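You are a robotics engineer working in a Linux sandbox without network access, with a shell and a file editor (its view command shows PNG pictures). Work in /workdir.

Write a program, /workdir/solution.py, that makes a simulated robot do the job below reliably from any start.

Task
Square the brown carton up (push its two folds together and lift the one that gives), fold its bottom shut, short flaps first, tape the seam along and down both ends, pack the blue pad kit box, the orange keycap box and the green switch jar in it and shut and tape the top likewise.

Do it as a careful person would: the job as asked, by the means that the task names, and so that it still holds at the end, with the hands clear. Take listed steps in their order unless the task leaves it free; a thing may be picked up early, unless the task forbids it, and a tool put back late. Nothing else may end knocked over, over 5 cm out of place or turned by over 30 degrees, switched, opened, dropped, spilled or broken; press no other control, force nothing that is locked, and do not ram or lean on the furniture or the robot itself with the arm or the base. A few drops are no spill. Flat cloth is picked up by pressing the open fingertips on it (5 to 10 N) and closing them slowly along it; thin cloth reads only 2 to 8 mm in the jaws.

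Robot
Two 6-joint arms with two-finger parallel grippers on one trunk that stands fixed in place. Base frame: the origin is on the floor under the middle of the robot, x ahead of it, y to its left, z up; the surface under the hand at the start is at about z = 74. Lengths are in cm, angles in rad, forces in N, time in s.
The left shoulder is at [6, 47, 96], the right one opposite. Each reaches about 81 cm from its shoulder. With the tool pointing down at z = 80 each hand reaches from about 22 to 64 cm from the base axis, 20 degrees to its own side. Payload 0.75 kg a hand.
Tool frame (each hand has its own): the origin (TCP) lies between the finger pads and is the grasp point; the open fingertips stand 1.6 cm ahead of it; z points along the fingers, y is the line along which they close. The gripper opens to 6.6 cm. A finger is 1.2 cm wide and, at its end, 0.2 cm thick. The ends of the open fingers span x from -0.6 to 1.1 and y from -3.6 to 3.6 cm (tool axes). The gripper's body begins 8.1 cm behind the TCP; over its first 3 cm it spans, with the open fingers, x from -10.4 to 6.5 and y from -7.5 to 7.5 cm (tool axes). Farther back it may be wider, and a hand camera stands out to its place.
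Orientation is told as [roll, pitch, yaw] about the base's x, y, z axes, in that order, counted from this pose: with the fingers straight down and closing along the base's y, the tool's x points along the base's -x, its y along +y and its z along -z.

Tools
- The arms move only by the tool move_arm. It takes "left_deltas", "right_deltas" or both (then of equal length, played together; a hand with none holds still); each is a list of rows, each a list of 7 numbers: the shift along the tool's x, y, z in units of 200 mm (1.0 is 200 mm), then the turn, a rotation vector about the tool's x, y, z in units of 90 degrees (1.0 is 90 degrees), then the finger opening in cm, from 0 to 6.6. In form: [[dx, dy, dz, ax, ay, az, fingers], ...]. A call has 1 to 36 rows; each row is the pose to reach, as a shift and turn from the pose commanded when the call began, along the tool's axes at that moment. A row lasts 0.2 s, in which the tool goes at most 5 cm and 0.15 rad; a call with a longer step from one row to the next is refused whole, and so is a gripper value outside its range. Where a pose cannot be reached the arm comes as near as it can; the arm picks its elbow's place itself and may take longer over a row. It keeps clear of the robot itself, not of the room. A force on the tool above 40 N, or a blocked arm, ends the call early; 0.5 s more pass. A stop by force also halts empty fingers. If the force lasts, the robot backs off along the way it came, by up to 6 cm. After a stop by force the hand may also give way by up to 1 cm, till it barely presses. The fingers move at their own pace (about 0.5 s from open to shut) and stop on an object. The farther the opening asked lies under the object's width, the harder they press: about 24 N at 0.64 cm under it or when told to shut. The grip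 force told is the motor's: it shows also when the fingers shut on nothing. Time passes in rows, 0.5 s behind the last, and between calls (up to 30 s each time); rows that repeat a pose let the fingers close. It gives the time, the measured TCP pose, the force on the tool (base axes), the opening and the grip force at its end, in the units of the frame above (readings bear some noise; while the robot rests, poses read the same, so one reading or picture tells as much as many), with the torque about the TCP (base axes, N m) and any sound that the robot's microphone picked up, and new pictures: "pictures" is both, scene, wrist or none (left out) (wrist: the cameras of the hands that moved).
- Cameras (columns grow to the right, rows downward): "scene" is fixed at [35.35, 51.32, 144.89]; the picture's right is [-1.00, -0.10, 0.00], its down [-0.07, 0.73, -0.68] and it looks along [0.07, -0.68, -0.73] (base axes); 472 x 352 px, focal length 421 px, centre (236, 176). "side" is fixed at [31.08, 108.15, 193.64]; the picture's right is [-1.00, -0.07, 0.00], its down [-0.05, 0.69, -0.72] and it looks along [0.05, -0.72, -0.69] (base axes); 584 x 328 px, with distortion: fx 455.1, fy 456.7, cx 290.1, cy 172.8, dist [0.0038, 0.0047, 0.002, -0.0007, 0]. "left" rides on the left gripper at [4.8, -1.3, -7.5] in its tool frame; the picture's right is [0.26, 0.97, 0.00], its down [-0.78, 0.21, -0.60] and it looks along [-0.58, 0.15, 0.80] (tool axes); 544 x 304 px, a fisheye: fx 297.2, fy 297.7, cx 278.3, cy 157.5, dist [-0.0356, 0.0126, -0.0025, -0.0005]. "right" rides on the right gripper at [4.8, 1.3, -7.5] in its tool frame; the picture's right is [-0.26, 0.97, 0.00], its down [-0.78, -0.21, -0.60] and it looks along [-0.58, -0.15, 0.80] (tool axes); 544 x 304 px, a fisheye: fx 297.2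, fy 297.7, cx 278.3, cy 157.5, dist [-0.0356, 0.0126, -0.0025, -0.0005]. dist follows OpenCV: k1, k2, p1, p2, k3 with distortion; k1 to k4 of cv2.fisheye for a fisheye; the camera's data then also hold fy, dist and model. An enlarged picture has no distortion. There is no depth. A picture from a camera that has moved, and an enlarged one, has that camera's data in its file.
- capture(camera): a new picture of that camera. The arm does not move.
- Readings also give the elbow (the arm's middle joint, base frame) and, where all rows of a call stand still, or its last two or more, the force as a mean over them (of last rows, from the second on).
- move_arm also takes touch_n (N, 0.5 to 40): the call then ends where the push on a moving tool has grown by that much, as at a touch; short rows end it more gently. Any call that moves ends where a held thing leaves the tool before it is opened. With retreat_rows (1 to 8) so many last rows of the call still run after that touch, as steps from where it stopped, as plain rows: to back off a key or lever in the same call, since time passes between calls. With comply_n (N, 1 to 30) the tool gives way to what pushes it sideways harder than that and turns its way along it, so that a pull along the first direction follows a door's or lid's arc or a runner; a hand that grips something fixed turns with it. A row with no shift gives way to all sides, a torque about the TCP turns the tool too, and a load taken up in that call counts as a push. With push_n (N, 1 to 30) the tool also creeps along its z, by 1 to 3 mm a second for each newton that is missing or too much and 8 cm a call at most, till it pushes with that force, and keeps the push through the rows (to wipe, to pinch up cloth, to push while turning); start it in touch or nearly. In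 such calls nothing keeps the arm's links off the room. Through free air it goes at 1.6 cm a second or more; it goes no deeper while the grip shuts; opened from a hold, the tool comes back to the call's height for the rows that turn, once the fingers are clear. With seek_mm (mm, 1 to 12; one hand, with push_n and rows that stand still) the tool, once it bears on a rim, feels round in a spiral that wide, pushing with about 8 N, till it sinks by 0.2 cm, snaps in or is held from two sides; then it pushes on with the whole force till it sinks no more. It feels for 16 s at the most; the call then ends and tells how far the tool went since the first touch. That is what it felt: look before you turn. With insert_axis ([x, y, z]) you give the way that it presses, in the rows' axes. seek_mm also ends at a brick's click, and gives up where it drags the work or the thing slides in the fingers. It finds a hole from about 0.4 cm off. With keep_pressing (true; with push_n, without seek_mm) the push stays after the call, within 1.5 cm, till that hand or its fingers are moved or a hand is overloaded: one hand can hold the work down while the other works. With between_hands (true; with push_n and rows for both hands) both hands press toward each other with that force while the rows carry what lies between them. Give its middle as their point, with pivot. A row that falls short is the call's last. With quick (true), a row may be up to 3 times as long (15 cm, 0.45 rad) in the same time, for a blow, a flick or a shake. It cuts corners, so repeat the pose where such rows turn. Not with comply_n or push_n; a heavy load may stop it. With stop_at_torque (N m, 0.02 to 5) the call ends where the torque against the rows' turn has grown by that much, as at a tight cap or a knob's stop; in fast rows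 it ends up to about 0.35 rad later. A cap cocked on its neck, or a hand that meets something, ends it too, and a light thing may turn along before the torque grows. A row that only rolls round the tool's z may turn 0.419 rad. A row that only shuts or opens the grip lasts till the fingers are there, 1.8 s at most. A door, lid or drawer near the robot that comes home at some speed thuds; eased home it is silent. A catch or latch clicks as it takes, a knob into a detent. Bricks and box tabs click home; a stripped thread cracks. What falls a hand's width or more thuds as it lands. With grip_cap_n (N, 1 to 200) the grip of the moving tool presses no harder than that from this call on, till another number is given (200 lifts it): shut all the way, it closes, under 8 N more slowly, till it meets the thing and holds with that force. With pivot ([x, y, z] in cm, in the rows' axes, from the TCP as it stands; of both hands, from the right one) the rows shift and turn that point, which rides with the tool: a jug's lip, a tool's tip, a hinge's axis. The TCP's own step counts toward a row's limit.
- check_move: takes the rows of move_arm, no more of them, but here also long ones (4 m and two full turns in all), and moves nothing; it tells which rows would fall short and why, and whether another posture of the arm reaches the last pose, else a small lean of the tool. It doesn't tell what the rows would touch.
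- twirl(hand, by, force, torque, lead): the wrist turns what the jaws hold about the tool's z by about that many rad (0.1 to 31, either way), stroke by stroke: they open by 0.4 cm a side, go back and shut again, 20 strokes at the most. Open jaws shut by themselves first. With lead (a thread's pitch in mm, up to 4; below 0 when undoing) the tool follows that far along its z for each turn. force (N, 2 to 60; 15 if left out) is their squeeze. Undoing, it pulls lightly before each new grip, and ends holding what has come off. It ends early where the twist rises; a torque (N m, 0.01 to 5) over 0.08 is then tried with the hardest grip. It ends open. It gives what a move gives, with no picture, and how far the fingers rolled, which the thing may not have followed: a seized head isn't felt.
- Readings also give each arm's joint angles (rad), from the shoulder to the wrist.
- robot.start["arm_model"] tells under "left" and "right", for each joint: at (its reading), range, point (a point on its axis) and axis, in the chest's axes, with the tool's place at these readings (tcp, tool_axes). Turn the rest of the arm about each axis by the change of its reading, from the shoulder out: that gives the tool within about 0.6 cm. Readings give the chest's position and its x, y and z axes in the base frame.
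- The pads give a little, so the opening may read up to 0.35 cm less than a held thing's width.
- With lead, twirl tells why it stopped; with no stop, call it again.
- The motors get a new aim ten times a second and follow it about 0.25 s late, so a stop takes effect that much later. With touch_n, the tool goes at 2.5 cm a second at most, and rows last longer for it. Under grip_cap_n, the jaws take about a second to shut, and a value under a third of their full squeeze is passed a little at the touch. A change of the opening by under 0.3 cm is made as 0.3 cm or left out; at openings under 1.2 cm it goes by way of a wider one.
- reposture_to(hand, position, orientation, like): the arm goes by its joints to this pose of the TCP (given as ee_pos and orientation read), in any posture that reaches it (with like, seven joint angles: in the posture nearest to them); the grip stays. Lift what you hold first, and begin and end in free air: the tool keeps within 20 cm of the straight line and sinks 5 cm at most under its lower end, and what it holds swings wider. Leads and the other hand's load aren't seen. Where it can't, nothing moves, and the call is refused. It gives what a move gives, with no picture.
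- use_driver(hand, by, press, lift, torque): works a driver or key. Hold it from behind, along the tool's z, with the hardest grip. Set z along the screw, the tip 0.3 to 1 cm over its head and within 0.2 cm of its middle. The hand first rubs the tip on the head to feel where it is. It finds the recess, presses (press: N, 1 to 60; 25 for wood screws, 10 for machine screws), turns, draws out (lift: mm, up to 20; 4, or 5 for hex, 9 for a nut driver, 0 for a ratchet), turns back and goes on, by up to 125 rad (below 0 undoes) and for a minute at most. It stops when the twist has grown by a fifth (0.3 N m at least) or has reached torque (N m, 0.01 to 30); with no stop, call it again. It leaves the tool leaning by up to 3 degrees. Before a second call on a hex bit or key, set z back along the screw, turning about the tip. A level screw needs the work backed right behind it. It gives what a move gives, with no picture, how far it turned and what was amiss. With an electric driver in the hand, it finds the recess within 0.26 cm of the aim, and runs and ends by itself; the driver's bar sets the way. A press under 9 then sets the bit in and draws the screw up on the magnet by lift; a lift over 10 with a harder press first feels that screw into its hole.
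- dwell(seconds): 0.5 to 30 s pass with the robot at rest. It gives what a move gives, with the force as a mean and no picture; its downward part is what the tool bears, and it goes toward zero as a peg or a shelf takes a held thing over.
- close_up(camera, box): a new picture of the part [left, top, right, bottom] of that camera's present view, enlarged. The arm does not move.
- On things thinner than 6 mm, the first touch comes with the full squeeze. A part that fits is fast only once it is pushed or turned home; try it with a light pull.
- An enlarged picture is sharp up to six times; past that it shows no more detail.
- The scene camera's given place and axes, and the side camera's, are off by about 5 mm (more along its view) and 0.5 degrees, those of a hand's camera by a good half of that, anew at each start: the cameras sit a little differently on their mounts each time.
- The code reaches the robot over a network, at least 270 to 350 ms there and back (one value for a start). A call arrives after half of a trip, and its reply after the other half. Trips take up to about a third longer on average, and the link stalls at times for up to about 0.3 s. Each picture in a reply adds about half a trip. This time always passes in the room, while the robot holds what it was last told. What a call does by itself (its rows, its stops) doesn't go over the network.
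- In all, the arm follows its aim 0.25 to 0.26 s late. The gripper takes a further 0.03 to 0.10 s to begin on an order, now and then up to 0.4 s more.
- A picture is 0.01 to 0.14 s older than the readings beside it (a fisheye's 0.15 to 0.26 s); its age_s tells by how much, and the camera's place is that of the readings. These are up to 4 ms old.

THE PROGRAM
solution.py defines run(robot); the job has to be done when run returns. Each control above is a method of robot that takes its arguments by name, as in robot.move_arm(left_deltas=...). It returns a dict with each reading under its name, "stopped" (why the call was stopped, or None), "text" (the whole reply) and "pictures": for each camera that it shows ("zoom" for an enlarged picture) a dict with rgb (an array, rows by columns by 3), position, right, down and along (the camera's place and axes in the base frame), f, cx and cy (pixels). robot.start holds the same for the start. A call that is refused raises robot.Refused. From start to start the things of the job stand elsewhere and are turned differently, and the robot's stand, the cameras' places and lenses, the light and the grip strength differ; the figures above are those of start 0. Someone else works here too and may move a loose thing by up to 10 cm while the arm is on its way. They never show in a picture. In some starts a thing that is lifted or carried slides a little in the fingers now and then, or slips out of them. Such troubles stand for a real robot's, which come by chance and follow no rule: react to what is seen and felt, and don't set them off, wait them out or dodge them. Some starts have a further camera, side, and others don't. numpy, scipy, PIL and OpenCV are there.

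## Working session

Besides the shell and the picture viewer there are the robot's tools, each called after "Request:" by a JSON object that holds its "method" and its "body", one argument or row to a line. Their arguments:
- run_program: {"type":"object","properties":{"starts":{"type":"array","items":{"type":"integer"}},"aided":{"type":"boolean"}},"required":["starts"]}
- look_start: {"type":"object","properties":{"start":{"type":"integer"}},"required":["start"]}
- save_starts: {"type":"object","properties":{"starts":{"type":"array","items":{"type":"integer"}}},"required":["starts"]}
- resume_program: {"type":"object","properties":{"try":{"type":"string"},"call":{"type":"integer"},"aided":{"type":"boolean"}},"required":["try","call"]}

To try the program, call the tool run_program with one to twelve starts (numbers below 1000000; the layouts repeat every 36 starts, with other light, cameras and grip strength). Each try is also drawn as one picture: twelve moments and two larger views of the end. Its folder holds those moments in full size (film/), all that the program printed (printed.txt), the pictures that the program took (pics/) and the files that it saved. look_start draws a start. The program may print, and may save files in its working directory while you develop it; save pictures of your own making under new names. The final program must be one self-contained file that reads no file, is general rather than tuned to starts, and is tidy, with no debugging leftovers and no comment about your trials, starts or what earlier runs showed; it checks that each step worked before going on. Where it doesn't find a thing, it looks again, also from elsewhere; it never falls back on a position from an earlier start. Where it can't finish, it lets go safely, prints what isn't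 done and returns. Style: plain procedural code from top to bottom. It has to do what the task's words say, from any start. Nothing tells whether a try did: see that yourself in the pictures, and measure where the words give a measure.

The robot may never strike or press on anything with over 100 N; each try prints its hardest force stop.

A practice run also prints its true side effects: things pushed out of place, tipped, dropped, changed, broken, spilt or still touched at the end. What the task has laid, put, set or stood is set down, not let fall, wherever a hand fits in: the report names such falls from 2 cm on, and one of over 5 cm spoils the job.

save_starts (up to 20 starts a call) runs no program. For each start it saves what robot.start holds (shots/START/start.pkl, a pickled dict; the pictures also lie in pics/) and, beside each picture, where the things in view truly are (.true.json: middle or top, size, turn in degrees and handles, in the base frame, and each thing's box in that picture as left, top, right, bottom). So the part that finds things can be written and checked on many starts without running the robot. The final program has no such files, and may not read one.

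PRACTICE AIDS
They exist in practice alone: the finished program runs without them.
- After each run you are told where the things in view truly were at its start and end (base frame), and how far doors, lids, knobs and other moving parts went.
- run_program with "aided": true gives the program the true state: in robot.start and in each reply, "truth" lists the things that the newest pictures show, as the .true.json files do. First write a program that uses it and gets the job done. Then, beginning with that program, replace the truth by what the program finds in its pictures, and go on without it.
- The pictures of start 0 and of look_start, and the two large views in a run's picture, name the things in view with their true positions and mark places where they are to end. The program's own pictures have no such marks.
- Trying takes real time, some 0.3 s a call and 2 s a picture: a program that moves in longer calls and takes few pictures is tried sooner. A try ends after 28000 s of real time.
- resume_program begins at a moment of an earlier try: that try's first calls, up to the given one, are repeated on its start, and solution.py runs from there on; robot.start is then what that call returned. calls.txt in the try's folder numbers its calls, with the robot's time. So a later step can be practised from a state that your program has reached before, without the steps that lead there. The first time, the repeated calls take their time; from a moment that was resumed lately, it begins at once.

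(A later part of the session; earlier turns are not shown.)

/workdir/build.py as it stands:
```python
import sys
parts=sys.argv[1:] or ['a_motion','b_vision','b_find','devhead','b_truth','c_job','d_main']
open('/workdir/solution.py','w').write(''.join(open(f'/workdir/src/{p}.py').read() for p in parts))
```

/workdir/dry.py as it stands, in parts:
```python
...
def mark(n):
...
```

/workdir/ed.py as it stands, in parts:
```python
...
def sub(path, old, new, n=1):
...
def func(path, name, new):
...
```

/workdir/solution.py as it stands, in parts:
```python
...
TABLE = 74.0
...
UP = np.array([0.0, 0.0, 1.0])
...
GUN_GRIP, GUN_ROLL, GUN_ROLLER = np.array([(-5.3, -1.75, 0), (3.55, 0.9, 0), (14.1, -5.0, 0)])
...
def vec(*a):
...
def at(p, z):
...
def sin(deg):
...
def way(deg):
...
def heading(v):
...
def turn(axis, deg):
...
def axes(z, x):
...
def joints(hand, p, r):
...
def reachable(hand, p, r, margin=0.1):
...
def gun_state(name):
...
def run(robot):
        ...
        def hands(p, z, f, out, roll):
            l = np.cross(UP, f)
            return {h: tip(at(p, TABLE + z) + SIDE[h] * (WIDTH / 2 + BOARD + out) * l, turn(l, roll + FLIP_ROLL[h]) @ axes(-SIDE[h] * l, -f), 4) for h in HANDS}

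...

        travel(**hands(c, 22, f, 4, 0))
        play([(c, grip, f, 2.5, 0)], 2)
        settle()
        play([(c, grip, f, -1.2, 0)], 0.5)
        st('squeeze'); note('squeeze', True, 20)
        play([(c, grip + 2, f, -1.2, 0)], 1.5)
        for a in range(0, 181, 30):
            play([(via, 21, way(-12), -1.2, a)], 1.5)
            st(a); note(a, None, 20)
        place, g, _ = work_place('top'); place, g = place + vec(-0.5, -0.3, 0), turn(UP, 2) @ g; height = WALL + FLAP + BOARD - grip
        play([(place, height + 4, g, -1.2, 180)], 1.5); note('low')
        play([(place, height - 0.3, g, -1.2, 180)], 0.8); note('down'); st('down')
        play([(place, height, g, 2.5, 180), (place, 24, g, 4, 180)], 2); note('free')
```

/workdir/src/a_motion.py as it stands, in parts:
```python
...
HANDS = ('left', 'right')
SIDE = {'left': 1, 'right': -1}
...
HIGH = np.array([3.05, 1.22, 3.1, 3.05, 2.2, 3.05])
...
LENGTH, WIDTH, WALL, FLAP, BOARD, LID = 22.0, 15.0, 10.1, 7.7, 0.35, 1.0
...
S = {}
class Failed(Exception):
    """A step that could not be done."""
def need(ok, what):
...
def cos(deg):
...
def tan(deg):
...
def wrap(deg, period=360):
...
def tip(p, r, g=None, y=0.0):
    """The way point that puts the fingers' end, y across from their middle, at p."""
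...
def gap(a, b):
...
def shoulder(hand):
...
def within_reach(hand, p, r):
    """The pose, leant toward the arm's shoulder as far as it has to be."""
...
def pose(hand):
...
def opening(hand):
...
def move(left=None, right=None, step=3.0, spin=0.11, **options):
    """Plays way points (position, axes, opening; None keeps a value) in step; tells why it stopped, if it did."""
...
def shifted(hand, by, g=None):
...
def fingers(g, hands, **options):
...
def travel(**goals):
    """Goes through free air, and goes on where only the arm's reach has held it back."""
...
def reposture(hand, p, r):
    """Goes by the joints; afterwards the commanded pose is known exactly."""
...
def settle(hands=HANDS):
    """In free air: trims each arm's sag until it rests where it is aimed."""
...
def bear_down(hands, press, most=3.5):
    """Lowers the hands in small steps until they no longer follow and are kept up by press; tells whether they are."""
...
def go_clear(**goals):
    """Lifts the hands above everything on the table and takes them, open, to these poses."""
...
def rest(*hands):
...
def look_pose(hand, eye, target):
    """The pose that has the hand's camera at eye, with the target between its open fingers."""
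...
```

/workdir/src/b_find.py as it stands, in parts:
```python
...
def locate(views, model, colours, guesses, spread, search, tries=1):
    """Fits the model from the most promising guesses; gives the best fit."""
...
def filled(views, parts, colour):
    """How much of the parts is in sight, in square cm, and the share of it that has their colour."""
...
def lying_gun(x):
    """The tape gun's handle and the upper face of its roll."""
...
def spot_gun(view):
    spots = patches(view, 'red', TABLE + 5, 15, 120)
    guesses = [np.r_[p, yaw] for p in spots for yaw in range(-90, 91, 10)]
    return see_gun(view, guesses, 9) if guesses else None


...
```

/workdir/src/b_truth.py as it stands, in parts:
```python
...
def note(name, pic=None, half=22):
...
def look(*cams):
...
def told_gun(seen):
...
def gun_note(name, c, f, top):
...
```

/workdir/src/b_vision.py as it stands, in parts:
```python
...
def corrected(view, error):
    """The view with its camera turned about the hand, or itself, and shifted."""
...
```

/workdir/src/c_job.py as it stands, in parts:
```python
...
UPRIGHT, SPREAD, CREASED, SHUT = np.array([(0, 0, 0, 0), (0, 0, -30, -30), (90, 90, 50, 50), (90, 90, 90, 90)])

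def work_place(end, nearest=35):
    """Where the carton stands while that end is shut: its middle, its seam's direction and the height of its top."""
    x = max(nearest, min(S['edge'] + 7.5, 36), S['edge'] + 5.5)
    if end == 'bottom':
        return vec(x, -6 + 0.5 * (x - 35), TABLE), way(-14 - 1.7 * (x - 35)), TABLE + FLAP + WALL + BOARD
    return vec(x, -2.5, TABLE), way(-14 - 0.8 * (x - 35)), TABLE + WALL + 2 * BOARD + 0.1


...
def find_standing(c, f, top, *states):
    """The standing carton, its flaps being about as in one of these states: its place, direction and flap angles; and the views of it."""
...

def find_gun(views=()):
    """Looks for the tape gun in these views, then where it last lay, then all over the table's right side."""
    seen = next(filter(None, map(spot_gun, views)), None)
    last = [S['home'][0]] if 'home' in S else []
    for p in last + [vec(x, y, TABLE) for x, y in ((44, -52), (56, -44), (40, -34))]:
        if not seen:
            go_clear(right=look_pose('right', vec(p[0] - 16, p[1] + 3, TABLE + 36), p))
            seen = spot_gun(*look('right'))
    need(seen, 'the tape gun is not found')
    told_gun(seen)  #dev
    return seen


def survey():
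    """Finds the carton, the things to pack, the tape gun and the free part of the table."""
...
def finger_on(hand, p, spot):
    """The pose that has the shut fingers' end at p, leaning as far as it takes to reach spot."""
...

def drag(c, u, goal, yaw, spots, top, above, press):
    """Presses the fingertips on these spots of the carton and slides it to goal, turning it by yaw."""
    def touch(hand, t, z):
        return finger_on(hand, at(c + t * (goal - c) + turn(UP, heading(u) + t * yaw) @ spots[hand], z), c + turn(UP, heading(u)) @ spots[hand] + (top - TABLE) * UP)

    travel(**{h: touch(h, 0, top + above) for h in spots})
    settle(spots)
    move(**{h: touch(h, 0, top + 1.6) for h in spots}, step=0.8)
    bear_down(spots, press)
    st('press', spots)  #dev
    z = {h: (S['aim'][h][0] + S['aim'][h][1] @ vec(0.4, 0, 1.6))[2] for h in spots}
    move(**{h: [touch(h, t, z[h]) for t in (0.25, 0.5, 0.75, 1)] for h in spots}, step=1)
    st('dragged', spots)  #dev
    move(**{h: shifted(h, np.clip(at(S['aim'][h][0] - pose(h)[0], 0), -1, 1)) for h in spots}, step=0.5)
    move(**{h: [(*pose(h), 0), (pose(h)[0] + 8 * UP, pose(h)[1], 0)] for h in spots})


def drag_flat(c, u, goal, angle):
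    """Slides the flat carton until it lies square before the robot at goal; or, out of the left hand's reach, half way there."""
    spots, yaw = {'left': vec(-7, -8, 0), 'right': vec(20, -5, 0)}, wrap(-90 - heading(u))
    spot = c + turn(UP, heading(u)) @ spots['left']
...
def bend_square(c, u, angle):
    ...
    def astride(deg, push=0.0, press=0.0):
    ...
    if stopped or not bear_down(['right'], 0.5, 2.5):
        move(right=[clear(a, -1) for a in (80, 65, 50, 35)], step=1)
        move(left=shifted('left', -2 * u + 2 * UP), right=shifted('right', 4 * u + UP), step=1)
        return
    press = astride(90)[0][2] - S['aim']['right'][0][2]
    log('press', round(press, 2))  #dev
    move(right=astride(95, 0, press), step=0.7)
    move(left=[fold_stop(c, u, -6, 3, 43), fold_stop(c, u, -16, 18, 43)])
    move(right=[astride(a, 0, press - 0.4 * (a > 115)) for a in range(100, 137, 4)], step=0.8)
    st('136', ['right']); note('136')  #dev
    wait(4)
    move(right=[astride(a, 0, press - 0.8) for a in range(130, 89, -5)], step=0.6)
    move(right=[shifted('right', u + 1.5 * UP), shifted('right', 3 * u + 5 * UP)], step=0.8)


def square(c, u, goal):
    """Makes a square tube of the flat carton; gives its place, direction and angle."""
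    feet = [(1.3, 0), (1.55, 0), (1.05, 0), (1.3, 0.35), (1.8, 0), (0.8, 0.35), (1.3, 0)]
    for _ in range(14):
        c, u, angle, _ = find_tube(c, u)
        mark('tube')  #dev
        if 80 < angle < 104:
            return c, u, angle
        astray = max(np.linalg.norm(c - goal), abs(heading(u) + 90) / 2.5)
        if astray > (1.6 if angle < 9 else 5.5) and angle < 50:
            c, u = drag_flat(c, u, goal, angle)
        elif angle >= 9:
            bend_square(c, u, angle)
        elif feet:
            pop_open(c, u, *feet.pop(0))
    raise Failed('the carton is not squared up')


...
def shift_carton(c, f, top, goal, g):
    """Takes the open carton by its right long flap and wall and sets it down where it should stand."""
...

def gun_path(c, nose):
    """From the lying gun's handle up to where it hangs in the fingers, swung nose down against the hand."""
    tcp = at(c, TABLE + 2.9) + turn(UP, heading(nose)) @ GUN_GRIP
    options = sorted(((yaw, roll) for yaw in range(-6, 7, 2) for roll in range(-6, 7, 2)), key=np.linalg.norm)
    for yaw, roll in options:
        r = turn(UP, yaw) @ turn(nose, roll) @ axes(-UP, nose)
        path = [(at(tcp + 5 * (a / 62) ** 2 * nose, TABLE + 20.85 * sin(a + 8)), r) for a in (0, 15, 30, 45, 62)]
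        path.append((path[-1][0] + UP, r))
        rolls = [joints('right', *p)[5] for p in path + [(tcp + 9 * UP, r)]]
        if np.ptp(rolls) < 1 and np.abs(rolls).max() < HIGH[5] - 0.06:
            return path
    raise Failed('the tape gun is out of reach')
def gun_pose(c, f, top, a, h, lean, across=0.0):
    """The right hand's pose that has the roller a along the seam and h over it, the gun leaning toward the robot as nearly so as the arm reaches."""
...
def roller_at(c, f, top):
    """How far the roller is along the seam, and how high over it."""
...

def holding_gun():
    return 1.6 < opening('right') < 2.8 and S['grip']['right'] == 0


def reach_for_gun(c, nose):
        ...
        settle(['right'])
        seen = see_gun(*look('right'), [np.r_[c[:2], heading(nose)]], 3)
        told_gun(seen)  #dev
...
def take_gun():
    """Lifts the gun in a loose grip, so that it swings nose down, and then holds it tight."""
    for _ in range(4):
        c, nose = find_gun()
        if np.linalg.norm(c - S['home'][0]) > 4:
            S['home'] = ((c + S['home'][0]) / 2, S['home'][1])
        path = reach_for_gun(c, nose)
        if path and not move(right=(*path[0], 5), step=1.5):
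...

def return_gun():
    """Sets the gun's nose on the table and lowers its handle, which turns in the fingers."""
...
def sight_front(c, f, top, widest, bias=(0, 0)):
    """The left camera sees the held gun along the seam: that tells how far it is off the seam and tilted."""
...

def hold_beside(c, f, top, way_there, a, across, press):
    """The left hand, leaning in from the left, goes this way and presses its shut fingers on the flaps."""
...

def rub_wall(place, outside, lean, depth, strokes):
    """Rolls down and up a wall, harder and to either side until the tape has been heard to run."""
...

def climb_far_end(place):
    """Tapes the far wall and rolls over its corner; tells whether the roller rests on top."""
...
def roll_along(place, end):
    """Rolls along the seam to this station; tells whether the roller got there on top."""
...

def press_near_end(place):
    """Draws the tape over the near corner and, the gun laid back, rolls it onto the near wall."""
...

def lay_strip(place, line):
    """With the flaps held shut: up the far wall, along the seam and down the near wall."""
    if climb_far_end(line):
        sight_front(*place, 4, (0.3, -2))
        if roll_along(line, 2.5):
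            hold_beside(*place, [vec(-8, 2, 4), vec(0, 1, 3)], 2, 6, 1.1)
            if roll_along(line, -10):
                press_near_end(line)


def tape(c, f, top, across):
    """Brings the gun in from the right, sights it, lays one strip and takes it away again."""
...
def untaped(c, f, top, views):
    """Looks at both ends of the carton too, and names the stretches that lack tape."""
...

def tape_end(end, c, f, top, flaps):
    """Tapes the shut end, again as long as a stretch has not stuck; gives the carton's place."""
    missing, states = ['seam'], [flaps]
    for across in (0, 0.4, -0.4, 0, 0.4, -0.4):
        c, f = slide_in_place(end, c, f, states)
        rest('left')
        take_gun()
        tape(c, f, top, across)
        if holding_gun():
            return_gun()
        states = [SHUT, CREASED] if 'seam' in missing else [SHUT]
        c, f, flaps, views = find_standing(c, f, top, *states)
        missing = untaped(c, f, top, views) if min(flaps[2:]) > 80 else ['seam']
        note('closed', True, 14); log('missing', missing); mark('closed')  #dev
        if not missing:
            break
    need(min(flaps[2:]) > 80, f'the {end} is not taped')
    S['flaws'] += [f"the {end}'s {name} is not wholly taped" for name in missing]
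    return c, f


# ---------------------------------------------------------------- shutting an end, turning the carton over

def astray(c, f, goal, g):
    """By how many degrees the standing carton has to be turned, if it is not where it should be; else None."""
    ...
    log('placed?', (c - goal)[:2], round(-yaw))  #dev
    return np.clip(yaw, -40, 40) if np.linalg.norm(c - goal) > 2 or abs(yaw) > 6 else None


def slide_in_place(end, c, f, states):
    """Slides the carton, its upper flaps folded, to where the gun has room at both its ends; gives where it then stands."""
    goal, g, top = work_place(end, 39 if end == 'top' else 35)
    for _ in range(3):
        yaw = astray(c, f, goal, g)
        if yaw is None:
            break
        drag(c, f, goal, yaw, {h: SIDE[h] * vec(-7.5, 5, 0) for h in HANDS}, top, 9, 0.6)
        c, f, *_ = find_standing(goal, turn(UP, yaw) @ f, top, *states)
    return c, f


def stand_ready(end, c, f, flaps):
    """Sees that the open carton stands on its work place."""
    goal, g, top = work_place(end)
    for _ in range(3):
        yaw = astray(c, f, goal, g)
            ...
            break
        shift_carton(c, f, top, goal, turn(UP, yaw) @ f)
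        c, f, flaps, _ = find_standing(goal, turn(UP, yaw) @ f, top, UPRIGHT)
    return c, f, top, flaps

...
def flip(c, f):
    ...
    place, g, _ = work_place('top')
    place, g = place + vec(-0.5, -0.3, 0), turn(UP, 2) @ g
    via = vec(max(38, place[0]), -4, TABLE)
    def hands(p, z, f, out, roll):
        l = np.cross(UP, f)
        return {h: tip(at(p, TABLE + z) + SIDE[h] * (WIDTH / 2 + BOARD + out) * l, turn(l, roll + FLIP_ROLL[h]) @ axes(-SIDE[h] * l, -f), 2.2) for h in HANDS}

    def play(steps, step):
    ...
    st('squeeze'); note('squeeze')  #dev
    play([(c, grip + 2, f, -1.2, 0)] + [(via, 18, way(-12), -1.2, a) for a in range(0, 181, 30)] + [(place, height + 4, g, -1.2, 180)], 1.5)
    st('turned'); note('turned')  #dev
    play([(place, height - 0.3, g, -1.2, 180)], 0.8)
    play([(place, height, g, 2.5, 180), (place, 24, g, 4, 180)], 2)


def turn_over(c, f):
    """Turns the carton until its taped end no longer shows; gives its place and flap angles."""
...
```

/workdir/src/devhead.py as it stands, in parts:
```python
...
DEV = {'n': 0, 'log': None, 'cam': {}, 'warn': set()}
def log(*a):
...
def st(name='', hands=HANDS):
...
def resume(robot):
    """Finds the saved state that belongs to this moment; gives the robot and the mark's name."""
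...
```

```bash
cd /workdir && for d in runs/074*; do grep -E "front |^  (hover|on|along) e|^==.(hover|taped)" $d/log.txt | sed -E "s/ +/ /g; s/\[ /[/g; s/-0\. /0 /g; s/\.([] ])/\1/g; s/ F=\[[^]]*\]//; s/share //; s/ box.*//; s/ e=\[[^]]*\]//" | python3 -c "
import sys,re
L=sys.stdin.read().split('== taped')
for b in L:
    if '== hover' not in b: continue
    h,t=b.split('== hover')[-2:]
    g=lambda l:[float(v) for v in re.findall(r'-?[\d.]+',l.split('[')[-1])]
    hv=[g(l) for l in h.split('\n') if l.startswith(' hover')][-1:]
    on=[g(l) for l in t.split('\n') if l.startswith(' on')]
    fr=[g(l) for l in t.split('\n') if 'front' in l]
    al=[g(l) for l in t.split('\n') if l.startswith(' along')]
    print('${d: -3}','hov y',hv and hv[0][1],'h',hv and hv[0][2],'| on',len(on),on and on[-1][:3],on and on[-1][4],'| ferr',fr and fr[0][1],'| along',[(a[0],a[1]) for a in al])
"; done
```

```text
145 hov y 0.2 h 1.1 | on 1 [11.0, 0.6, 1.0] 14.5 | ferr -0.1 | along [(4.2, 0.4), (-9.3, 0.2)]
146 hov y -0.2 h 1.2 | on 1 [11.1, 0.3, 0.9] 16.9 | ferr 0.0 | along [(4.8, -0.4), (-8.6, -0.3)]
147 hov y 0.4 h 0.9 | on 1 [8.3, 0.4, 1.0] 9.7 | ferr -0.1 | along [(2.8, 0.2), (-12.7, -1.1)]
147 hov y 0.1 h 0.8 | on 1 [9.1, 0.7, 1.0] 10.8 | ferr -0.1 | along [(3.4, 0.1), (-10.4, -0.3)]
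147 hov y 0.5 h 1.5 | on 1 [10.2, 0.6, 1.0] 15.1 | ferr -1.3 | along [(4.2, 1.4), (-9.1, 1.3)]
147 hov y 0.4 h 0.6 | on 1 [8.9, 0.4, 0.8] 10.4 | ferr 0.2 | along [(3.0, 0.1), (-10.6, 0.3)]
147 hov y 0.3 h 0.5 | on 1 [9.7, 1.7, 0.9] 12.6 | ferr -0.6 | along [(4.0, 0.9), (-9.7, 1.1)]
147 hov y 0.9 h 0.8 | on 2 [8.9, 0.6, 0.8] 9.0 | ferr 0.6 | along [(2.9, -0.1), (-10.6, 0.0)]
147 hov y 0.4 h 0.0 | on 1 [9.4, 0.9, 0.8] 10.7 | ferr 0.8 | along [(3.6, 0.1), (-9.7, 0.5)]
147 hov y 0.4 h 1.5 | on 1 [9.5, 1.3, 0.8] 11.7 | ferr 0.8 | along [(3.8, 0.1), (-9.7, -0.1)]
147 hov y 0.9 h 0.6 | on 1 [9.3, 0.6, 0.9] 11.3 | ferr 1.3 | along [(3.1, -0.6), (-10.2, -0.8)]
149 hov y 0.7 h 1.5 | on 3 [12.7, 0.2, -2.1] 17.9 | ferr [] | along []
149 hov y 0.7 h 0.6 | on 1 [10.6, 1.3, 1.0] 13.9 | ferr -0.6 | along [(5.2, 1.0), (-7.7, 1.4)]
149 hov y 0.7 h 1.0 | on 1 [8.8, 0.7, 1.0] 10.6 | ferr -0.5 | along [(3.6, 0.5), (-9.0, 0.6)]
149 hov y 1.2 h 1.6 | on 1 [9.0, 1.6, 1.0] 11.1 | ferr -0.2 | along [(3.7, 0.4), (-9.1, 0.5)]
149 hov y 1.2 h 1.1 | on 3 [12.6, 1.2, -1.5] 18.9 | ferr [] | along []
149 hov y 0.3 h 1.5 | on 1 [9.9, 1.0, 0.9] 12.6 | ferr -0.1 | along [(4.2, 0.7), (-8.5, 1.4)]
149 hov y 0.5 h 0.6 | on 1 [8.2, 0.2, 0.8] 9.3 | ferr -0.2 | along [(3.2, 0.1), (-9.7, 0.4)]
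149 hov y 0.7 h 1.3 | on 1 [10.1, 1.6, 0.8] 14.9 | ferr -0.9 | along [(4.5, 1.1), (-8.3, 1.9)]
149 hov y 0.4 h 1.3 | on 1 [9.8, 1.3, 0.8] 13.8 | ferr -0.7 | along [(4.2, 1.1), (-8.3, 1.8)]
149 hov y 0.5 h 0.6 | on 1 [9.3, 0.3, 0.8] 11.3 | ferr -0.1 | along [(3.9, 0.4), (-8.8, 0.8)]
150 hov y 0.0 h 1.9 | on 1 [9.6, 0.2, 1.0] 12.5 | ferr -0.1 | along [(3.6, 0.3), (-9.2, 0.8)]
151 hov y 0.6 h 1.3 | on 1 [10.8, 0.8, 0.9] 16.2 | ferr -0.4 | along [(5.1, 0.6), (-8.4, 1.0)]
152 hov y 0.1 h 1.1 | on 3 [12.6, -0.6, -1.8] 15.2 | ferr [] | along []
152 hov y 0.3 h 1.3 | on 1 [10.7, 1.5, 1.0] 14.3 | ferr -0.4 | along [(4.7, 0.4), (-8.6, 0.0)]
152 hov y 0.2 h 0.9 | on 1 [12.0, 0.2, 0.1] 14.8 | ferr -1.3 | along [(4.2, 1.8), (-8.5, 1.7)]
153 hov y 0.5 h 1.2 | on 1 [11.2, 0.8, 0.9] 16.3 | ferr -0.3 | along [(5.8, 1.0), (-7.8, 1.0)]
153 hov y 0.1 h 0.9 | on 1 [12.3, 0.0, -0.1] 17.1 | ferr 0.0 | along [(6.4, 0.9), (-8.0, 0.0)]
154 hov y 0.1 h 1.1 | on 1 [10.7, 1.1, 1.0] 14.2 | ferr -0.3 | along [(4.5, 0.7), (-9.5, 0.6)]
154 hov y 0.5 h 0.9 | on 1 [8.7, 1.2, 1.0] 9.2 | ferr -0.1 | along [(3.1, 0.2), (-10.5, -0.2)]
154 hov y 0.2 h 2.6 | on 1 [9.2, 0.4, 1.0] 11.2 | ferr -0.1 | along [(3.5, 0.3), (-10.0, 0.5)]
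155 hov y 1.0 h 2.2 | on 1 [12.4, 1.2, 0.2] 19.0 | ferr -1.0 | along [(6.2, 2.0), (-7.0, 2.1)]
155 hov y -0.1 h 2.0 | on 1 [9.7, 1.0, 1.0] 13.3 | ferr -1.0 | along [(3.9, 0.9), (-8.4, 0.9)]
155 hov y 0.9 h 2.3 | on 1 [11.5, 1.4, 0.3] 16.5 | ferr -0.8 | along [(4.5, 1.0), (-8.6, 1.3)]
157 hov y 0.1 h 1.7 | on 1 [10.9, 0.7, 1.0] 15.0 | ferr -0.1 | along [(5.9, 1.0), (-8.1, 1.5)]
157 hov y 0.5 h 0.9 | on 2 [12.5, 0.9, -0.3] 18.6 | ferr -0.3 | along [(7.3, 2.5)]
157 hov y 0.6 h 1.7 | on 1 [9.3, 0.9, 0.9] 12.4 | ferr -0.4 | along [(3.7, 0.8), (-9.3, 1.1)]
```

```bash
cd /workdir && for d in runs/07[0-4]*; do [ -f $d/log.txt ] && python3 - $d <<'E'
import sys,re
d=sys.argv[1]; t=open(d+'/log.txt').read()
g=lambda s:[float(v) for v in re.findall(r'-?[\d.]+',s)]
for seg in t.split('== longs')[1:]:
    if '== hover' not in seg: continue
    b=seg.split('== hover')[1].split('== taped')[0].split('  on e')[0]
    W=re.findall(r'wall e=\[([^\]]*)\] F=\[([^\]]*)\] roller \[([^\]]*)\].*\n(?:.*TEXT.*\n)* +rips (.*)',b)
    m=re.search(r'marks [\d.]+ ([-\d ]+)\|',seg)
    print(d[5:8],d[-3:],' ; '.join(f"y{g(r)[1]:.1f} h{g(r)[2]:.1f} ln{g(r)[4]:.0f} F{g(F)[0]:.0f} r{''.join(x.split()[2:])}" for e,F,r,x in W),'|',m and m.group(1))
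E
done
```

```text
074 145 y0.3 h-5.8 ln12 F14 r122 | None
074 146 y-0.2 h-5.7 ln14 F14 r122 | 28 28 29 29 
074 147 y0.2 h-7.0 ln12 F18 r112 | 28 27 28 27 
074 147 y0.3 h-6.9 ln12 F18 r133 | 25 26 26 23 
074 149 y1.2 h-5.7 ln16 F14 r000 ; y1.4 h-5.7 ln17 F14 r100 ; y0.3 h-5.7 ln18 F14 r000 ; y2.6 h-5.8 ln18 F15 r000 | 24 24 17 0 
074 149 y1.6 h-6.0 ln14 F15 r000 ; y2.0 h-5.5 ln17 F9 r010 ; y1.3 h-5.7 ln18 F11 r112 | 22 25 24 24 
074 150 y0.2 h-5.9 ln12 F14 r123 | 21 24 26 26 
074 151 y0.3 h-5.8 ln15 F14 r121 | 28 27 27 29 
074 152 y0.1 h-7.5 ln10 F16 r100 ; y0.7 h-7.6 ln12 F16 r010 ; y-0.6 h-7.8 ln12 F16 r112 | 22 24 23 23 
074 152 y0.1 h-6.4 ln11 F14 r033 | 24 28 27 24 
074 153 y0.4 h-5.7 ln13 F14 r123 | 24 24 25 26 
074 153 y0.6 h-5.1 ln13 F5 r122 | 27 28 28 28 
074 154 y0.4 h-6.6 ln13 F14 r110 ; y1.0 h-6.4 ln14 F15 r112 | 26 27 27 28 
074 155 y1.3 h-5.5 ln15 F14 r122 | 26 27 26 26 
074 155 y1.2 h-5.3 ln13 F6 r112 | 25 26 26 25 
074 157 y0.3 h-5.8 ln13 F12 r122 | 24 25 24 24 
074 157 y0.9 h-5.4 ln14 F6 r113 | 29 27 28 27 
```

```bash
cd /workdir && export OMP_NUM_THREADS=1 && cat dry.py | head -60; cat ed.py
```

```text
import sys,os,json,glob; sys.path.insert(0,'/workdir'); n=int(sys.argv[1]) if len(sys.argv)>1 else 6
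os.makedirs(f'/tmp/dry_start{n}',exist_ok=True); os.chdir(f'/tmp/dry_start{n}')
import solution as M
from solution import *
DEV['log']=sys.stdout
T={t['name']:t for f in glob.glob(f'/workdir/shots/{n}/pics/*.true.json') for t in json.load(open(f))['things']}
class Fake:
    class Refused(Exception): pass
    start=pickle.load(open(f'/workdir/shots/{n}/start.pkl','rb'))
    def __getattr__(s,name):
        def f(**k):
            r=dict(S['reply']); r['stopped']=None; r['text']=''; r['truth']=[]
            for h in S['aim']:
                p,R=S['aim'][h]; r[h+'_ee_pos']=list(p); r[h+'_orientation']=list(Rot.from_matrix(R@DOWN_AXES.T).as_euler('xyz')); r[h+'_opening']=max(S['grip'][h],2.2 if h=='right' and sys._getframe(3).f_code.co_name!='flap_push' else 0)
            return r
        return f
for k in ('st','zoom','shot','bear_down'): setattr(M,k,lambda *a,**k:True)
for k in 'note flap_note told_tube told_standing told_item told_gun told_packed told_held gun_note learn'.split(): setattr(M,k,lambda *a:None)
ST={}
l0=M.lead
def lead(h,p,r):
    ST.setdefault(h,[]).append(np.r_[joints(h,p,r),stretch(h,p,r)]); return l0(h,p,r)
M.lead=lead
def mark(n):
    if len(sys.argv)>2: print('--',n,*[f"| {h[0]} d{a[:,6].max():.1f} q3 {abs(a[:,3]).max():.2f} q4 {a[:,4].min():.2f}..{a[:,4].max():.2f} q5 {abs(a[:,5]).max():.2f}" for h,a in ((h,np.array(v)) for h,v in sorted(ST.items()))])
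    else: print(n,end=' ')
    ST.clear()
M.mark=mark
ra=M.roller_at
M.holding=lambda n:True
M.look=lambda *c:[{} for _ in c]
M.corrected=lambda v,e:v
M.agreement=lambda *a:0
M.onto_seam=lambda *a:{}
t=T.get('brown carton') or dict(centre=[48.6,-23.3,74],yaw=-118); flat=[at(t['centre'],74),t['yaw']]
d0=M.drag_flat
def drag(c,u,g,a): r=d0(c,u,g,a); flat[:]=r[0],heading(r[1]); return r
M.drag_flat=drag
TH=[2,2,2,2,2,38,90,90,90]
M.see_tube=lambda *a:(np.r_[flat[0][:2],flat[1],TH.pop(0)],.9,[0]*3)
OFF=[0,vec(2,2,0)]*4
M.see_standing=lambda v,c,f,fl,b,s:(np.r_[(c+OFF.pop() if not any(fl) or fl[2]==50 and OFF and len(OFF)%2==0 and len(OFF) in (6,2) else c+OFF.pop() if len(OFF)%2 else c)[:2],heading(f),90,fl,b],.9,[0]*3)
M.spot_item=lambda v,k:S['items'].get(k) or (at(T[k]['centre'],74),way(T[k]['yaw']),ITEMS[k])
M.see_item=lambda v,k,*a:S['items'][k]
g=T.get('red tape gun') or dict(centre=[t['centre'][0]+2,t['centre'][1]-37,0],yaw=-10)
M.spot_gun=M.see_gun=lambda *a:(at(g['centre'],74),way(g['yaw']))
B=np.zeros((200,300),np.uint8); B[2*EDGES[n]+2:150,:2*(75+33)]=1
M.bare_table=lambda v:B
IN=set(); p0=M.put_in
M.put_in=lambda k,*a:(IN.add(k),p0(k,*a))
M.shows_inside=lambda v,c,f,k:k in IN
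M.see_from_side=lambda v,ro,r,f:((ro,r),.9)
M.onto_side=lambda v,c:(v,.9)
M.best_fit=lambda v,m,c,fits:fits[0]
M.roller_at=lambda *a:(lambda x:(x[0],max(x[1],1.1)))(ra(*a))
M.see_from_front=lambda v,ro,r,f,s:((ro,r),.9)
M.fit=lambda v,m,co,x,*a:(x,.9,[0,0])
M.tape_marks=lambda *a:[np.ones(2)*(sys._getframe(1).f_code.co_name!="turn_over")]*3
if __name__=='__main__': M.run(Fake())
import re
def sub(path, old, new, n=1):
    path='/workdir/src/'+path+'.py'; s=open(path).read()
    assert s.count(old)>=1, (path, old[:60])
    assert n!=1 or s.count(old)==1, ('many', old[:60])
    open(path,'w').write(s.replace(old,new))
def func(path, name, new):
    path='/workdir/src/'+path+'.py'; s=open(path).read()
    m=re.search(r'^def %s\(.*?\n(?=\n\n\S|\Z|def )'%name, s, re.S|re.M)
    assert m, name
    rest=s[m.end():]
    if not new: rest=rest.lstrip('\n')
    open(path,'w').write(s[:m.start()]+new.lstrip('\n')+rest)
```

```bash
cd /workdir && export OMP_NUM_THREADS=1 && python3 build.py && cat > t40.py <<'E'
from solution import *
def path(c,nose,P,yaw,roll,psi):
    tcp = at(c, TABLE + 2.9) + turn(UP, heading(nose)) @ GUN_GRIP
    r = turn(UP, yaw) @ turn(nose, roll) @ axes(-UP, nose)
    out=[]
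    for t in (0,.25,.5,.75,1):
        a=(62-P)*t
        out.append((at(tcp + 5 * (a / 62) ** 2 * nose, TABLE + 20.85 * sin(a + 8)), turn(UP,psi*t)@turn(np.cross(nose,UP),P*t)@r))
    out+=[(out[-1][0]+k*UP,out[-1][1]) for k in (7,14)]
    return out
for x,y,yaw0 in [(39,-57,0),(39,-57,-26),(39,-57,13),(40,-45,0),(40,-45,-15),(44,-47,5),(44,-51,-8),(44,-51,-20),(48,-56,-10),(50,-40,13),(50,-40,-10),(56,-53,-6),(59,-62,-26),(59,-62,13)]:
    res=[]
    for P in (45,40,35,30,25):
        ok=[]
        for yaw,roll,psi in sorted(((a,b,c) for a in range(-6,7,2) for b in range(-6,7,2) for c in (0,-8,8,-16,16)),key=lambda v:np.linalg.norm(vec(*v)*(1,1,.5))):
            p=path(vec(x,y,74),way(yaw0),P,yaw,roll,psi); Q=np.array([joints('right',*q) for q in p])
            if all(reachable('right',*q,0.06) for q in p) and np.ptp(Q[:,5])<1.5: ok=(yaw,roll,psi,'q3 %.1f q4 %.2f'%(abs(Q[:,3]).max(),Q[:,4].min())); break
        res.append((P,ok))
        if ok: break
    print(x,y,yaw0,res[-1])
E
python3 t40.py
```

```text
39 -57 0 (35, (0, 0, 0, 'q3 1.2 q4 0.32'))
39 -57 -26 (35, (-2, 0, 0, 'q3 1.3 q4 0.12'))
39 -57 13 (40, (0, 4, 16, 'q3 1.1 q4 0.54'))
40 -45 0 (35, (0, -4, 0, 'q3 1.4 q4 0.12'))
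40 -45 -15 (35, (0, 0, 0, 'q3 1.3 q4 0.27'))
44 -47 5 (35, (0, 0, 0, 'q3 1.2 q4 0.14'))
44 -51 -8 (35, (0, 4, 0, 'q3 1.2 q4 0.12'))
44 -51 -20 (35, (0, 0, 0, 'q3 1.3 q4 0.20'))
48 -56 -10 (35, (2, 2, 0, 'q3 0.9 q4 0.15'))
50 -40 13 (35, (0, 2, 0, 'q3 0.9 q4 0.18'))
50 -40 -10 (40, (0, -6, 0, 'q3 1.5 q4 0.40'))
56 -53 -6 (40, (2, 6, 0, 'q3 1.6 q4 0.19'))
59 -62 -26 (40, (0, 0, 0, 'q3 1.1 q4 0.16'))
59 -62 13 (45, (0, 0, 0, 'q3 1.4 q4 0.51'))
```

```bash
cd /workdir && export OMP_NUM_THREADS=1 && cat > e1.py <<'E'
from ed import *
func('b_find','see_gun','''
def see_gun(view, guesses, search, close=False):
    """The lying gun's place and direction; from close by, by its handle alone."""
    def model(x):
        return lying_gun(x)[:1 if close else 3]

    x, share, errors = locate([view], model, ['red'] if close else ['gun'] * 3, guesses, vec(20, 20, 20), search, 2)
    area, full = filled([corrected(view, errors[0])], lying_gun(x)[:1], 'red')
    log('     gun', x, round(share, 2), round(area), round(full, 2)) if DEV.get('v') else None  #dev
    return (at(x, TABLE), way(x[2])) if share > 0.4 and full > 0.7 and area > 12 else None
''')
sub('b_find',"for yaw in range(-90, 91, 10)]","for yaw in range(-180, 180, 10)]")
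sub('c_job',"[np.r_[c[:2], heading(nose)]], 3)","[np.r_[c[:2], heading(nose)]], 3, True)")
func('c_job','work_place','''
def work_place(end):
    """Where the carton stands while that end is shut: its middle, its seam's direction and the height of its top."""
    x = max(35, min(S['edge'] + 7.5, 36), S['edge'] + 5.5)
    if end == 'bottom':
        return vec(x, -6 + 0.5 * (x - 35), TABLE), way(-14 - 1.7 * (x - 35)), TABLE + FLAP + WALL + BOARD
    return vec(x, -2.5, TABLE), way(-14 - 0.8 * (x - 35)), TABLE + WALL + 2 * BOARD + 0.1
''')
func('c_job','find_gun','''
def find_gun(views=()):
    """Looks for the tape gun in these views, then where it last lay, then all over the table's right side."""
    seen = next(filter(None, map(spot_gun, views)), None)
    last = [S['lies'][0]] if 'lies' in S else []
    for p in last + [vec(x, y, TABLE) for x, y in ((44, -52), (56, -44), (40, -34), (50, -64))]:
        if not seen:
            go_clear(right=look_pose('right', vec(max(p[0] - 16, 20), p[1] + 3, TABLE + 36), p))
            seen = spot_gun(*look('right'))
    need(seen, 'the tape gun is not found')
    told_gun(seen)  #dev
    S['lies'] = seen
    return seen
''')
func('c_job','drag','''
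def drag(c, u, goal, yaw, spots, top, above, press):
    """Presses the fingertips on these spots of the carton and slides it to goal, turning it by yaw."""
    def spot(hand, t, z):
        return at(c + t * (goal - c) + turn(UP, heading(u) + t * yaw) @ spots[hand], z)

    def touch(hand, t, z):
        return finger_on(hand, spot(hand, t, z), max((spot(hand, k, top) for k in (0, 1)), key=lambda p: np.linalg.norm(p - shoulder(hand))))

    travel(**{h: (*within_reach(h, *touch(h, 0, top + above)[:2]), 0) for h in spots})
    settle(spots)
    move(**{h: touch(h, 0, top + 1.6) for h in spots}, step=0.8)
    bear_down(spots, press)
    st('press', spots)  #dev
    z = {h: (S['aim'][h][0] + S['aim'][h][1] @ vec(0.4, 0, 1.6))[2] for h in spots}
    move(**{h: [touch(h, t, z[h]) for t in (0.25, 0.5, 0.75, 1)] for h in spots}, step=1)
    st('dragged', spots)  #dev
    move(**{h: shifted(h, np.clip(at(S['aim'][h][0] - pose(h)[0], 0), -1, 1)) for h in spots}, step=0.5)
    move(**{h: [(*pose(h), 0), within_reach(h, pose(h)[0] + 8 * UP, pose(h)[1])] for h in spots})
''')
sub('c_job',"""    move(right=[astride(a, 0, press - 0.4 * (a > 115)) for a in range(100, 137, 4)], step=0.8)
""","""    for a in range(100, 137, 6):
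        move(right=astride(a, 0, press - 0.4 * (a > 115)), step=0.8)
""")
sub('c_job',"""    move(right=[astride(a, 0, press - 0.8) for a in range(130, 89, -5)], step=0.6)
    move(right=[shifted('right', u + 1.5 * UP), shifted('right', 3 * u + 5 * UP)], step=0.8)
""","""    for a in range(130, 89, -8):
        move(right=astride(a, 0, press - 0.8), step=0.6)
    for by in (u + 1.5 * UP, 2 * u + 3.5 * UP):
        move(right=shifted('right', by), step=0.8)
""")
sub('c_job',"    for _ in range(14):\n        c, u, angle, _","    for _ in range(20):\n        c, u, angle, _")
func('c_job','gun_path','''
def gun_path(c, nose, pitch=0):
    """From the lying gun's handle up to where it hangs in the fingers, swung nose down against the hand; the hand lies back by pitch on the way."""
    tcp = at(c, TABLE + 2.9) + turn(UP, heading(nose)) @ GUN_GRIP
    options = sorted(((yaw, roll) for yaw in range(-6, 7, 2) for roll in range(-6, 7, 2)), key=np.linalg.norm)
    for back in range(pitch, -1, -5):
        for yaw, roll in options:
            r = turn(UP, yaw) @ turn(nose, roll) @ axes(-UP, nose)
            path = [(at(tcp + 5 * (a / 62) ** 2 * nose, TABLE + 20.85 * sin(a + 8)), turn(np.cross(nose, UP), back * a / (62 - back)) @ r)
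                    for a in np.linspace(0, 62 - back, 5)]
            path.append((path[-1][0] + UP, path[-1][1]))
            q = np.array([joints('right', *p) for p in path + [(path[-1][0] + 12 * UP, path[-1][1]), (tcp + 9 * UP, r)]])
            if np.ptp(q[:, 5]) < 1.2 and np.abs(q[:, 5]).max() < HIGH[5] - 0.06 and q[:, 4].min() > 0.2:
                return path
    raise Failed('the tape gun is out of reach')
''')
func('c_job','holding_gun','''
def holding_gun():
    return 1.6 < opening('right') < 2.8 and S['grip']['right'] == 0 and S['reply']['right_grasp_force'] > 3
''')
sub('c_job',"""        c, nose = find_gun()
        if np.linalg.norm(c - S['home'][0]) > 4:
            S['home'] = ((c + S['home'][0]) / 2, S['home'][1])
""","""        last = S['lies'][0]
        c, nose = find_gun()
        if np.linalg.norm(c - last) > 4:
            S['home'] = (S['home'][0] + (c - last) / 2, S['home'][1])
""")
func('c_job','return_gun','''
def lay_gun():
    """Lowers the gun, nearly level, onto its nose and lays down its handle, which turns in the fingers."""
    c, nose = S['lies'] = S['home']
    path = gun_path(c - 1.2 * nose, nose, 35)
    above = within_reach('right', at(path[-1][0], 102), path[-1][1])
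    if travel(right=above) and holding_gun():
        reposture('right', *above)
    need(gap(pose('right'), above)[0] < 3 or not holding_gun(), 'the tape gun is not put back')
    for point in path[::-1]:
        gun_state('  lay') if DEV.get('gun') else None  #dev
        if holding_gun():
            move(right=point, step=1.5)
    fingers(5, ['right'])
    move(right=shifted('right', 9 * UP))


def return_gun():
    """Puts the gun back, anew if it has slipped and come to lie elsewhere."""
    for last in (False, False, True):
        if holding_gun():
            lay_gun()
        (c, nose), (home, direction) = find_gun(), S['home']
        log('   gun off home', (c - home)[:2], round(wrap(heading(nose) - heading(direction))))  #dev
        if last or (np.linalg.norm(c - home) < 3.5 and nose @ direction > cos(20)):
            return
        take_gun()
''')
func('c_job','rub_wall','')
func('c_job','press_near_end','')
func('c_job','climb_far_end','''
def rub_far_wall(place):
    """Rolls down and up the far wall, harder and to either side until the tape has been heard to run."""
    start = S['rips']
    for a, across in ((8.7, 0.8), (8, 0.8), (7.6, -0.2), (7.2, 1.9)):
        roll(place, [(14.5, -1.5, 7, across)], 1)
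        before = S['rips']  #dev
        roll(place, [(a, -1.5, 7, across)], 0.5)
        pressed = S['rips']  #dev
        roll(place, [(a, -5.8, 7, across)], 0.3)
        gun_note('wall', *place); down = S['rips']  #dev
        roll(place, [(a, -0.5, 7, across)], 0.3)
        log('     rips', a, across, pressed - before, down - pressed, S['rips'] - down)  #dev
        if S['rips'] - start > 2 or not holding_gun():
            break


def climb_corner(place):
    """Rolls over the far corner; tells whether the roller rests on top."""
    for a, h in ((9.9, 2.3), (9.0, 3.4), (8.0, 4.5)):
        roll(place, [(a + 0.1, h - 1.2, 12, 0.3), (a + 0.4, h, 12), (a, h - 0.4, 12), (a, -0.8, 12), (min(a, 8.5) - 0.3, -1.0, 10)], 0.25)
        gun_note('on', *place)  #dev
        if roller_at(*place)[0] < 11.5 and roller_at(*place)[1] > 0:
            return holding_gun()
    return False
''')
func('c_job','hold_beside','''
def hold_beside(c, f, top):
    """The left hand makes way for the gun and, leaning in from the left, presses its shut fingers on the flap."""
    l = np.cross(UP, f)
    r, spot = axes(tan(10) * f - l - UP, -f), at(c, top) + 2 * f + 6 * l
    way_there = vec((-8, 2, 4), (0, 1, 3), (0, 0, 1), (0, 0.4, -1.1)) @ np.array([f, l, UP])
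    move(left=[shifted('left', 3.5 * UP)] + [tip(spot + p, r, 0) for p in way_there], step=1.5)
''')
func('c_job','lay_strip','''
def lay_strip(place, line):
    """With the flaps held shut: up the far wall and along the seam."""
    rub_far_wall(line)
    if holding_gun() and climb_corner(line):
        sight_front(*place, 4, (-0.2, -2))
        if roll_along(line, 2.5):
            hold_beside(*place)
            roll_along(line, -9)
''')
func('c_job','tape_end','''
def tape_end(end, c, f, top, flaps):
    """Lays a strip from either end, turning the carton round in between, and more as long as a stretch has not stuck; gives the carton's place."""
    missing, states = ['seam'], [flaps]
    for across in (0, 0, 0.4, -0.4, 0, 0.4, -0.4):
        if 'near end' in missing and 'far end' not in missing:
            f = -f
        c, f = slide_in_place(end, c, f, states)
        mark('ready')  #dev
        rest('left')
        take_gun()
        tape(c, f, top, across)
        return_gun()
        c, f, flaps, views = find_standing(c, f, top, *([SHUT, CREASED] if 'seam' in missing else [SHUT]))
        shut = min(flaps[2:]) > 80
        missing, states = (untaped(c, f, top, views), [SHUT]) if shut else (['seam'], [flaps])
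        note('closed', True, 14); log('missing', missing); mark('closed')  #dev
        if not missing:
            break
    need(shut, f'the {end} is not taped')
    S['flaws'] += [f"the {end}'s {name} is not wholly taped" for name in missing]
    return c, f
''')
sub('c_job',"    return np.clip(yaw, -40, 40) if np.linalg.norm(c - goal) > 2","    return yaw if np.linalg.norm(c - goal) > 2")
func('c_job','slide_in_place','''
def slide_in_place(end, c, f, states):
    """Slides and turns the carton, its upper flaps folded, by two fingertips at opposite corners; gives where it then stands."""
    goal, g, top = work_place(end)
    for _ in range(7):
        yaw = astray(c, f, goal, g)
        if yaw is None:
            break
        steps = 1 + abs(yaw) // 66
        to = goal if steps == 1 else vec(max(goal[0], S['edge'] + 10), goal[1], TABLE)
        corner = max((vec(i, j, 0) for i in (-7.5, 7.5) for j in (-5, 5)), key=lambda p: (turn(UP, heading(f) + yaw / steps / 2) @ p)[1])
        need(np.linalg.norm(c - goal) < 14, 'the carton has got out of reach')
        drag(c, f, to, yaw / steps, {h: SIDE[h] * corner for h in HANDS}, top, 9, 0.6)
        c, f, *_ = find_standing(to, turn(UP, yaw / steps) @ f, top, *states)
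    return c, f
''')
sub('c_job',"""        shift_carton(c, f, top, goal, turn(UP, yaw) @ f)
        c, f, flaps, _ = find_standing(goal, turn(UP, yaw) @ f, top, UPRIGHT)
""","""        turned = turn(UP, np.clip(yaw, -40, 40)) @ f
        shift_carton(c, f, top, goal, turned)
        c, f, flaps, _ = find_standing(goal, turned, top, UPRIGHT)
""")
sub('c_job',"@ axes(-SIDE[h] * l, -f), 2.2) for h in HANDS}","@ axes(-SIDE[h] * l, -f), 4) for h in HANDS}")
sub('c_job',"[(via, 18, way(-12), -1.2, a)","[(via, 21, way(-12), -1.2, a)")
sub('c_job',"place, g = place + vec(-0.5, -0.3, 0), turn(UP, 2) @ g","place, g = vec(max(place[0] + 0.5, S['edge'] + 8), place[1] - 0.3, TABLE), turn(UP, 2) @ g")
sub('c_job',"""    play([(place, height - 0.3, g, -1.2, 180)], 0.8)
    play([(place, height, g, 2.5, 180), (place, 24, g, 4, 180)], 2)
""","""    bear_down(HANDS, 0.4, 4.5)
    st('down'); note('down')  #dev
    height = np.mean([pose(h)[0][2] for h in HANDS]) - TABLE
    play([(place, height, g, 2.5, 180), (place, 24, g, 4, 180)], 2)
""")
E
python3 e1.py && cat > src/t_x.py <<'E'


def run(robot):
    robot, name = resume(robot)
    S.setdefault('lies', S['home']); DEV['gun'] = 1
    x = S['carton']; c, f = at(x, TABLE), way(x[2]); end = 'bottom' if x[8] < 45 else 'top'; top = work_place(end)[2]; l = np.cross(UP, f)
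    place = (c, f, top); p, r = gun_pose(*place, 15.5, 2.5, 18)
    if name == 'taped':
        a, h = roller_at(*place); rise = 3 * f if a > 11.5 else max(6.5 - h, 0) * UP
        move(right=[shifted('right', rise), shifted('right', rise - 12 * l)], step=2)
        travel(right=(at(p - 26 * l - 3 * f, 106), r))
        gun_state('outside')
        return_gun()
        gun_state('end')
    if name == 'closed':
        c, f = slide_in_place(end, c, -f, [SHUT])
        note('round', True, 20)
        if end == 'bottom': stand_ready('top', *turn_over(c, f))
E
python3 build.py && sed -i 's/^M.tape_marks=.*/CNT=[0]\ndef tm(*a):\n    if sys._getframe(1).f_code.co_name=="turn_over": return [np.zeros(2)]*3\n    CNT[0]+=1; return [np.ones(2),np.ones(2),np.ones(2)*(CNT[0]%4 in (3,0))]\nM.tape_marks=tm/; s/r\[h+._opening.\]=max/r[h+"_grasp_force"]=20; &/' dry.py && sed -i 's/^M.see_standing=.*/M.see_standing=lambda v,c,f,fl,b,s:(np.r_[(c+(OFF.pop() if OFF else 0))[:2],heading(f),90,fl,b],.9,[0]*3)/' dry.py && python3 dry.py 19 v | grep -E "^--|LIMIT|END|placed|Error|CRASH" | cut -c1-170
```

```text
-- cleared | l d58.3 q3 1.47 q4 0.27..1.80 q5 1.96 | r d53.0 q3 0.27 q4 1.53..1.71 q5 0.92
-- tube | l d53.7 q3 0.14 q4 1.51..1.52 q5 0.36 | r d43.2 q3 0.14 q4 1.46..1.62 q5 0.06
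-- tube | l d53.4 q3 0.10 q4 0.48..1.54 q5 1.66 | r d48.6 q3 0.13 q4 0.75..1.54 q5 1.71
-- tube | l d52.0 q3 0.96 q4 0.55..1.54 q5 0.50 | r d43.8 q3 0.91 q4 0.64..1.50 q5 0.58
-- tube | l d52.0 q3 0.96 q4 0.55..1.54 q5 0.50 | r d43.8 q3 0.91 q4 0.64..1.50 q5 0.58
-- tube | l d52.0 q3 0.96 q4 0.55..1.54 q5 0.50 | r d43.8 q3 0.91 q4 0.64..1.50 q5 0.58
-- tube | l d52.0 q3 1.38 q4 0.55..1.54 q5 0.68 | r d46.9 q3 0.90 q4 0.69..1.50 q5 0.40
-- standing | l d50.7 q3 0.08 q4 1.55..1.62 q5 0.27 | r d55.7 q3 1.76 q4 0.97..1.63 q5 1.22
placed? [2. 2.] 0
placed? [0. 0.] 0
-- shorts | l d54.5 q3 0.38 q4 0.87..1.77 q5 1.03 | r d58.5 q3 0.56 q4 1.26..1.73 q5 1.22
-- longs | l d58.1 q3 0.92 q4 1.15..1.76 q5 0.36 | r d51.6 q3 1.04 q4 0.41..1.74 q5 1.03
placed? [2. 2.] 0
placed? [2. 2.] 0
placed? [0. 0.] 0
-- ready | l d54.5 q3 0.09 q4 0.97..1.77 q5 1.56 | r d52.2 q3 0.11 q4 0.83..1.73 q5 1.56
-- hover | l d56.8 q3 0.78 q4 1.05..1.74 q5 1.38 | r d57.1 q3 0.48 q4 0.71..1.71 q5 2.88
-- taped | l d54.1 q3 0.88 q4 0.84..1.17 q5 0.94 | r d58.7 q3 0.29 q4 0.94..1.29 q5 0.69
-- closed | l d54.5 q3 0.78 q4 0.93..1.77 q5 0.74 | r d57.2 q3 1.08 q4 0.27..1.73 q5 2.83
placed? [2. 2.] 180
placed? [4.5 0. ] 120
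placed? [4.5 0. ] 60
placed? [0. 0.] 0
-- ready | l d58.2 q3 0.42 q4 0.83..1.81 q5 1.79 | r d56.9 q3 0.47 q4 0.78..1.75 q5 1.86
-- hover | l d56.8 q3 0.78 q4 1.05..1.74 q5 1.38 | r d57.1 q3 0.48 q4 0.71..1.71 q5 2.88
-- taped | l d54.1 q3 0.88 q4 0.84..1.17 q5 0.94 | r d58.7 q3 0.29 q4 0.94..1.29 q5 0.69
-- closed | l d54.5 q3 0.78 q4 0.90..1.77 q5 0.64 | r d54.8 q3 1.08 q4 0.27..1.73 q5 2.83
placed? [0. 0.] 0
placed? [0. 0.] 0
-- flipped | l d50.6 q3 1.78 q4 0.92..1.57 q5 2.80 | r d54.1 q3 2.52 q4 1.11..1.56 q5 2.82
-- spread | l d54.1 q3 0.09 q4 0.97..1.54 q5 0.55 | r d47.5 q3 0.09 q4 0.79..1.51 q5 1.25
-- packed | l d58.4 q3 0.44 q4 0.61..1.56 q5 1.02 | r d48.4 q3 0.10 q4 1.26..1.55 q5 1.19
-- packed | l d58.3 q3 0.20 q4 0.73..1.56 q5 1.02 | r d46.4 q3 0.10 q4 1.55..1.55 q5 0.23
-- packed | l d58.5 q3 0.25 q4 0.34..1.56 q5 1.02 | r d46.4 q3 0.10 q4 1.55..1.55 q5 0.23
-- shorts | l d51.4 q3 0.50 q4 0.65..1.56 q5 1.04 | r d58.5 q3 0.56 q4 1.15..1.55 q5 0.72
-- longs | l d50.5 q3 1.13 q4 0.84..1.56 q5 0.60 | r d46.4 q3 1.80 q4 0.26..1.55 q5 0.98
placed? [0. 0.] 0
-- ready
-- hover | l d53.0 q3 0.80 q4 0.87..1.62 q5 1.58 | r d54.7 q3 0.50 q4 0.71..1.54 q5 2.88
-- taped | l d51.1 q3 1.06 q4 0.60..0.98 q5 1.09 | r d57.7 q3 0.33 q4 0.71..1.12 q5 0.79
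-- closed | l d51.5 q3 0.87 q4 0.64..1.56 q5 0.72 | r d54.4 q3 1.08 q4 0.27..1.55 q5 2.83
placed? [0. 0.] 180
placed? [4.5 0. ] 120
placed? [4.5 0. ] 60
placed? [0. 0.] 0
-- ready | l d58.3 q3 0.48 q4 0.62..1.59 q5 1.94 | r d54.2 q3 0.48 q4 0.59..1.57 q5 1.86
-- hover | l d53.0 q3 0.80 q4 0.87..1.62 q5 1.58 | r d54.7 q3 0.50 q4 0.71..1.54 q5 2.88
-- taped | l d51.1 q3 1.06 q4 0.60..0.98 q5 1.09 | r d57.7 q3 0.33 q4 0.71..1.12 q5 0.79
-- closed | l d51.5 q3 0.87 q4 0.64..1.56 q5 0.72 | r d54.4 q3 1.08 q4 0.27..1.55 q5 2.83
END []
```

```bash
cd /workdir && python3 build.py a_motion b_vision b_find devhead b_truth c_job t_x
```

```text
(no output)
```

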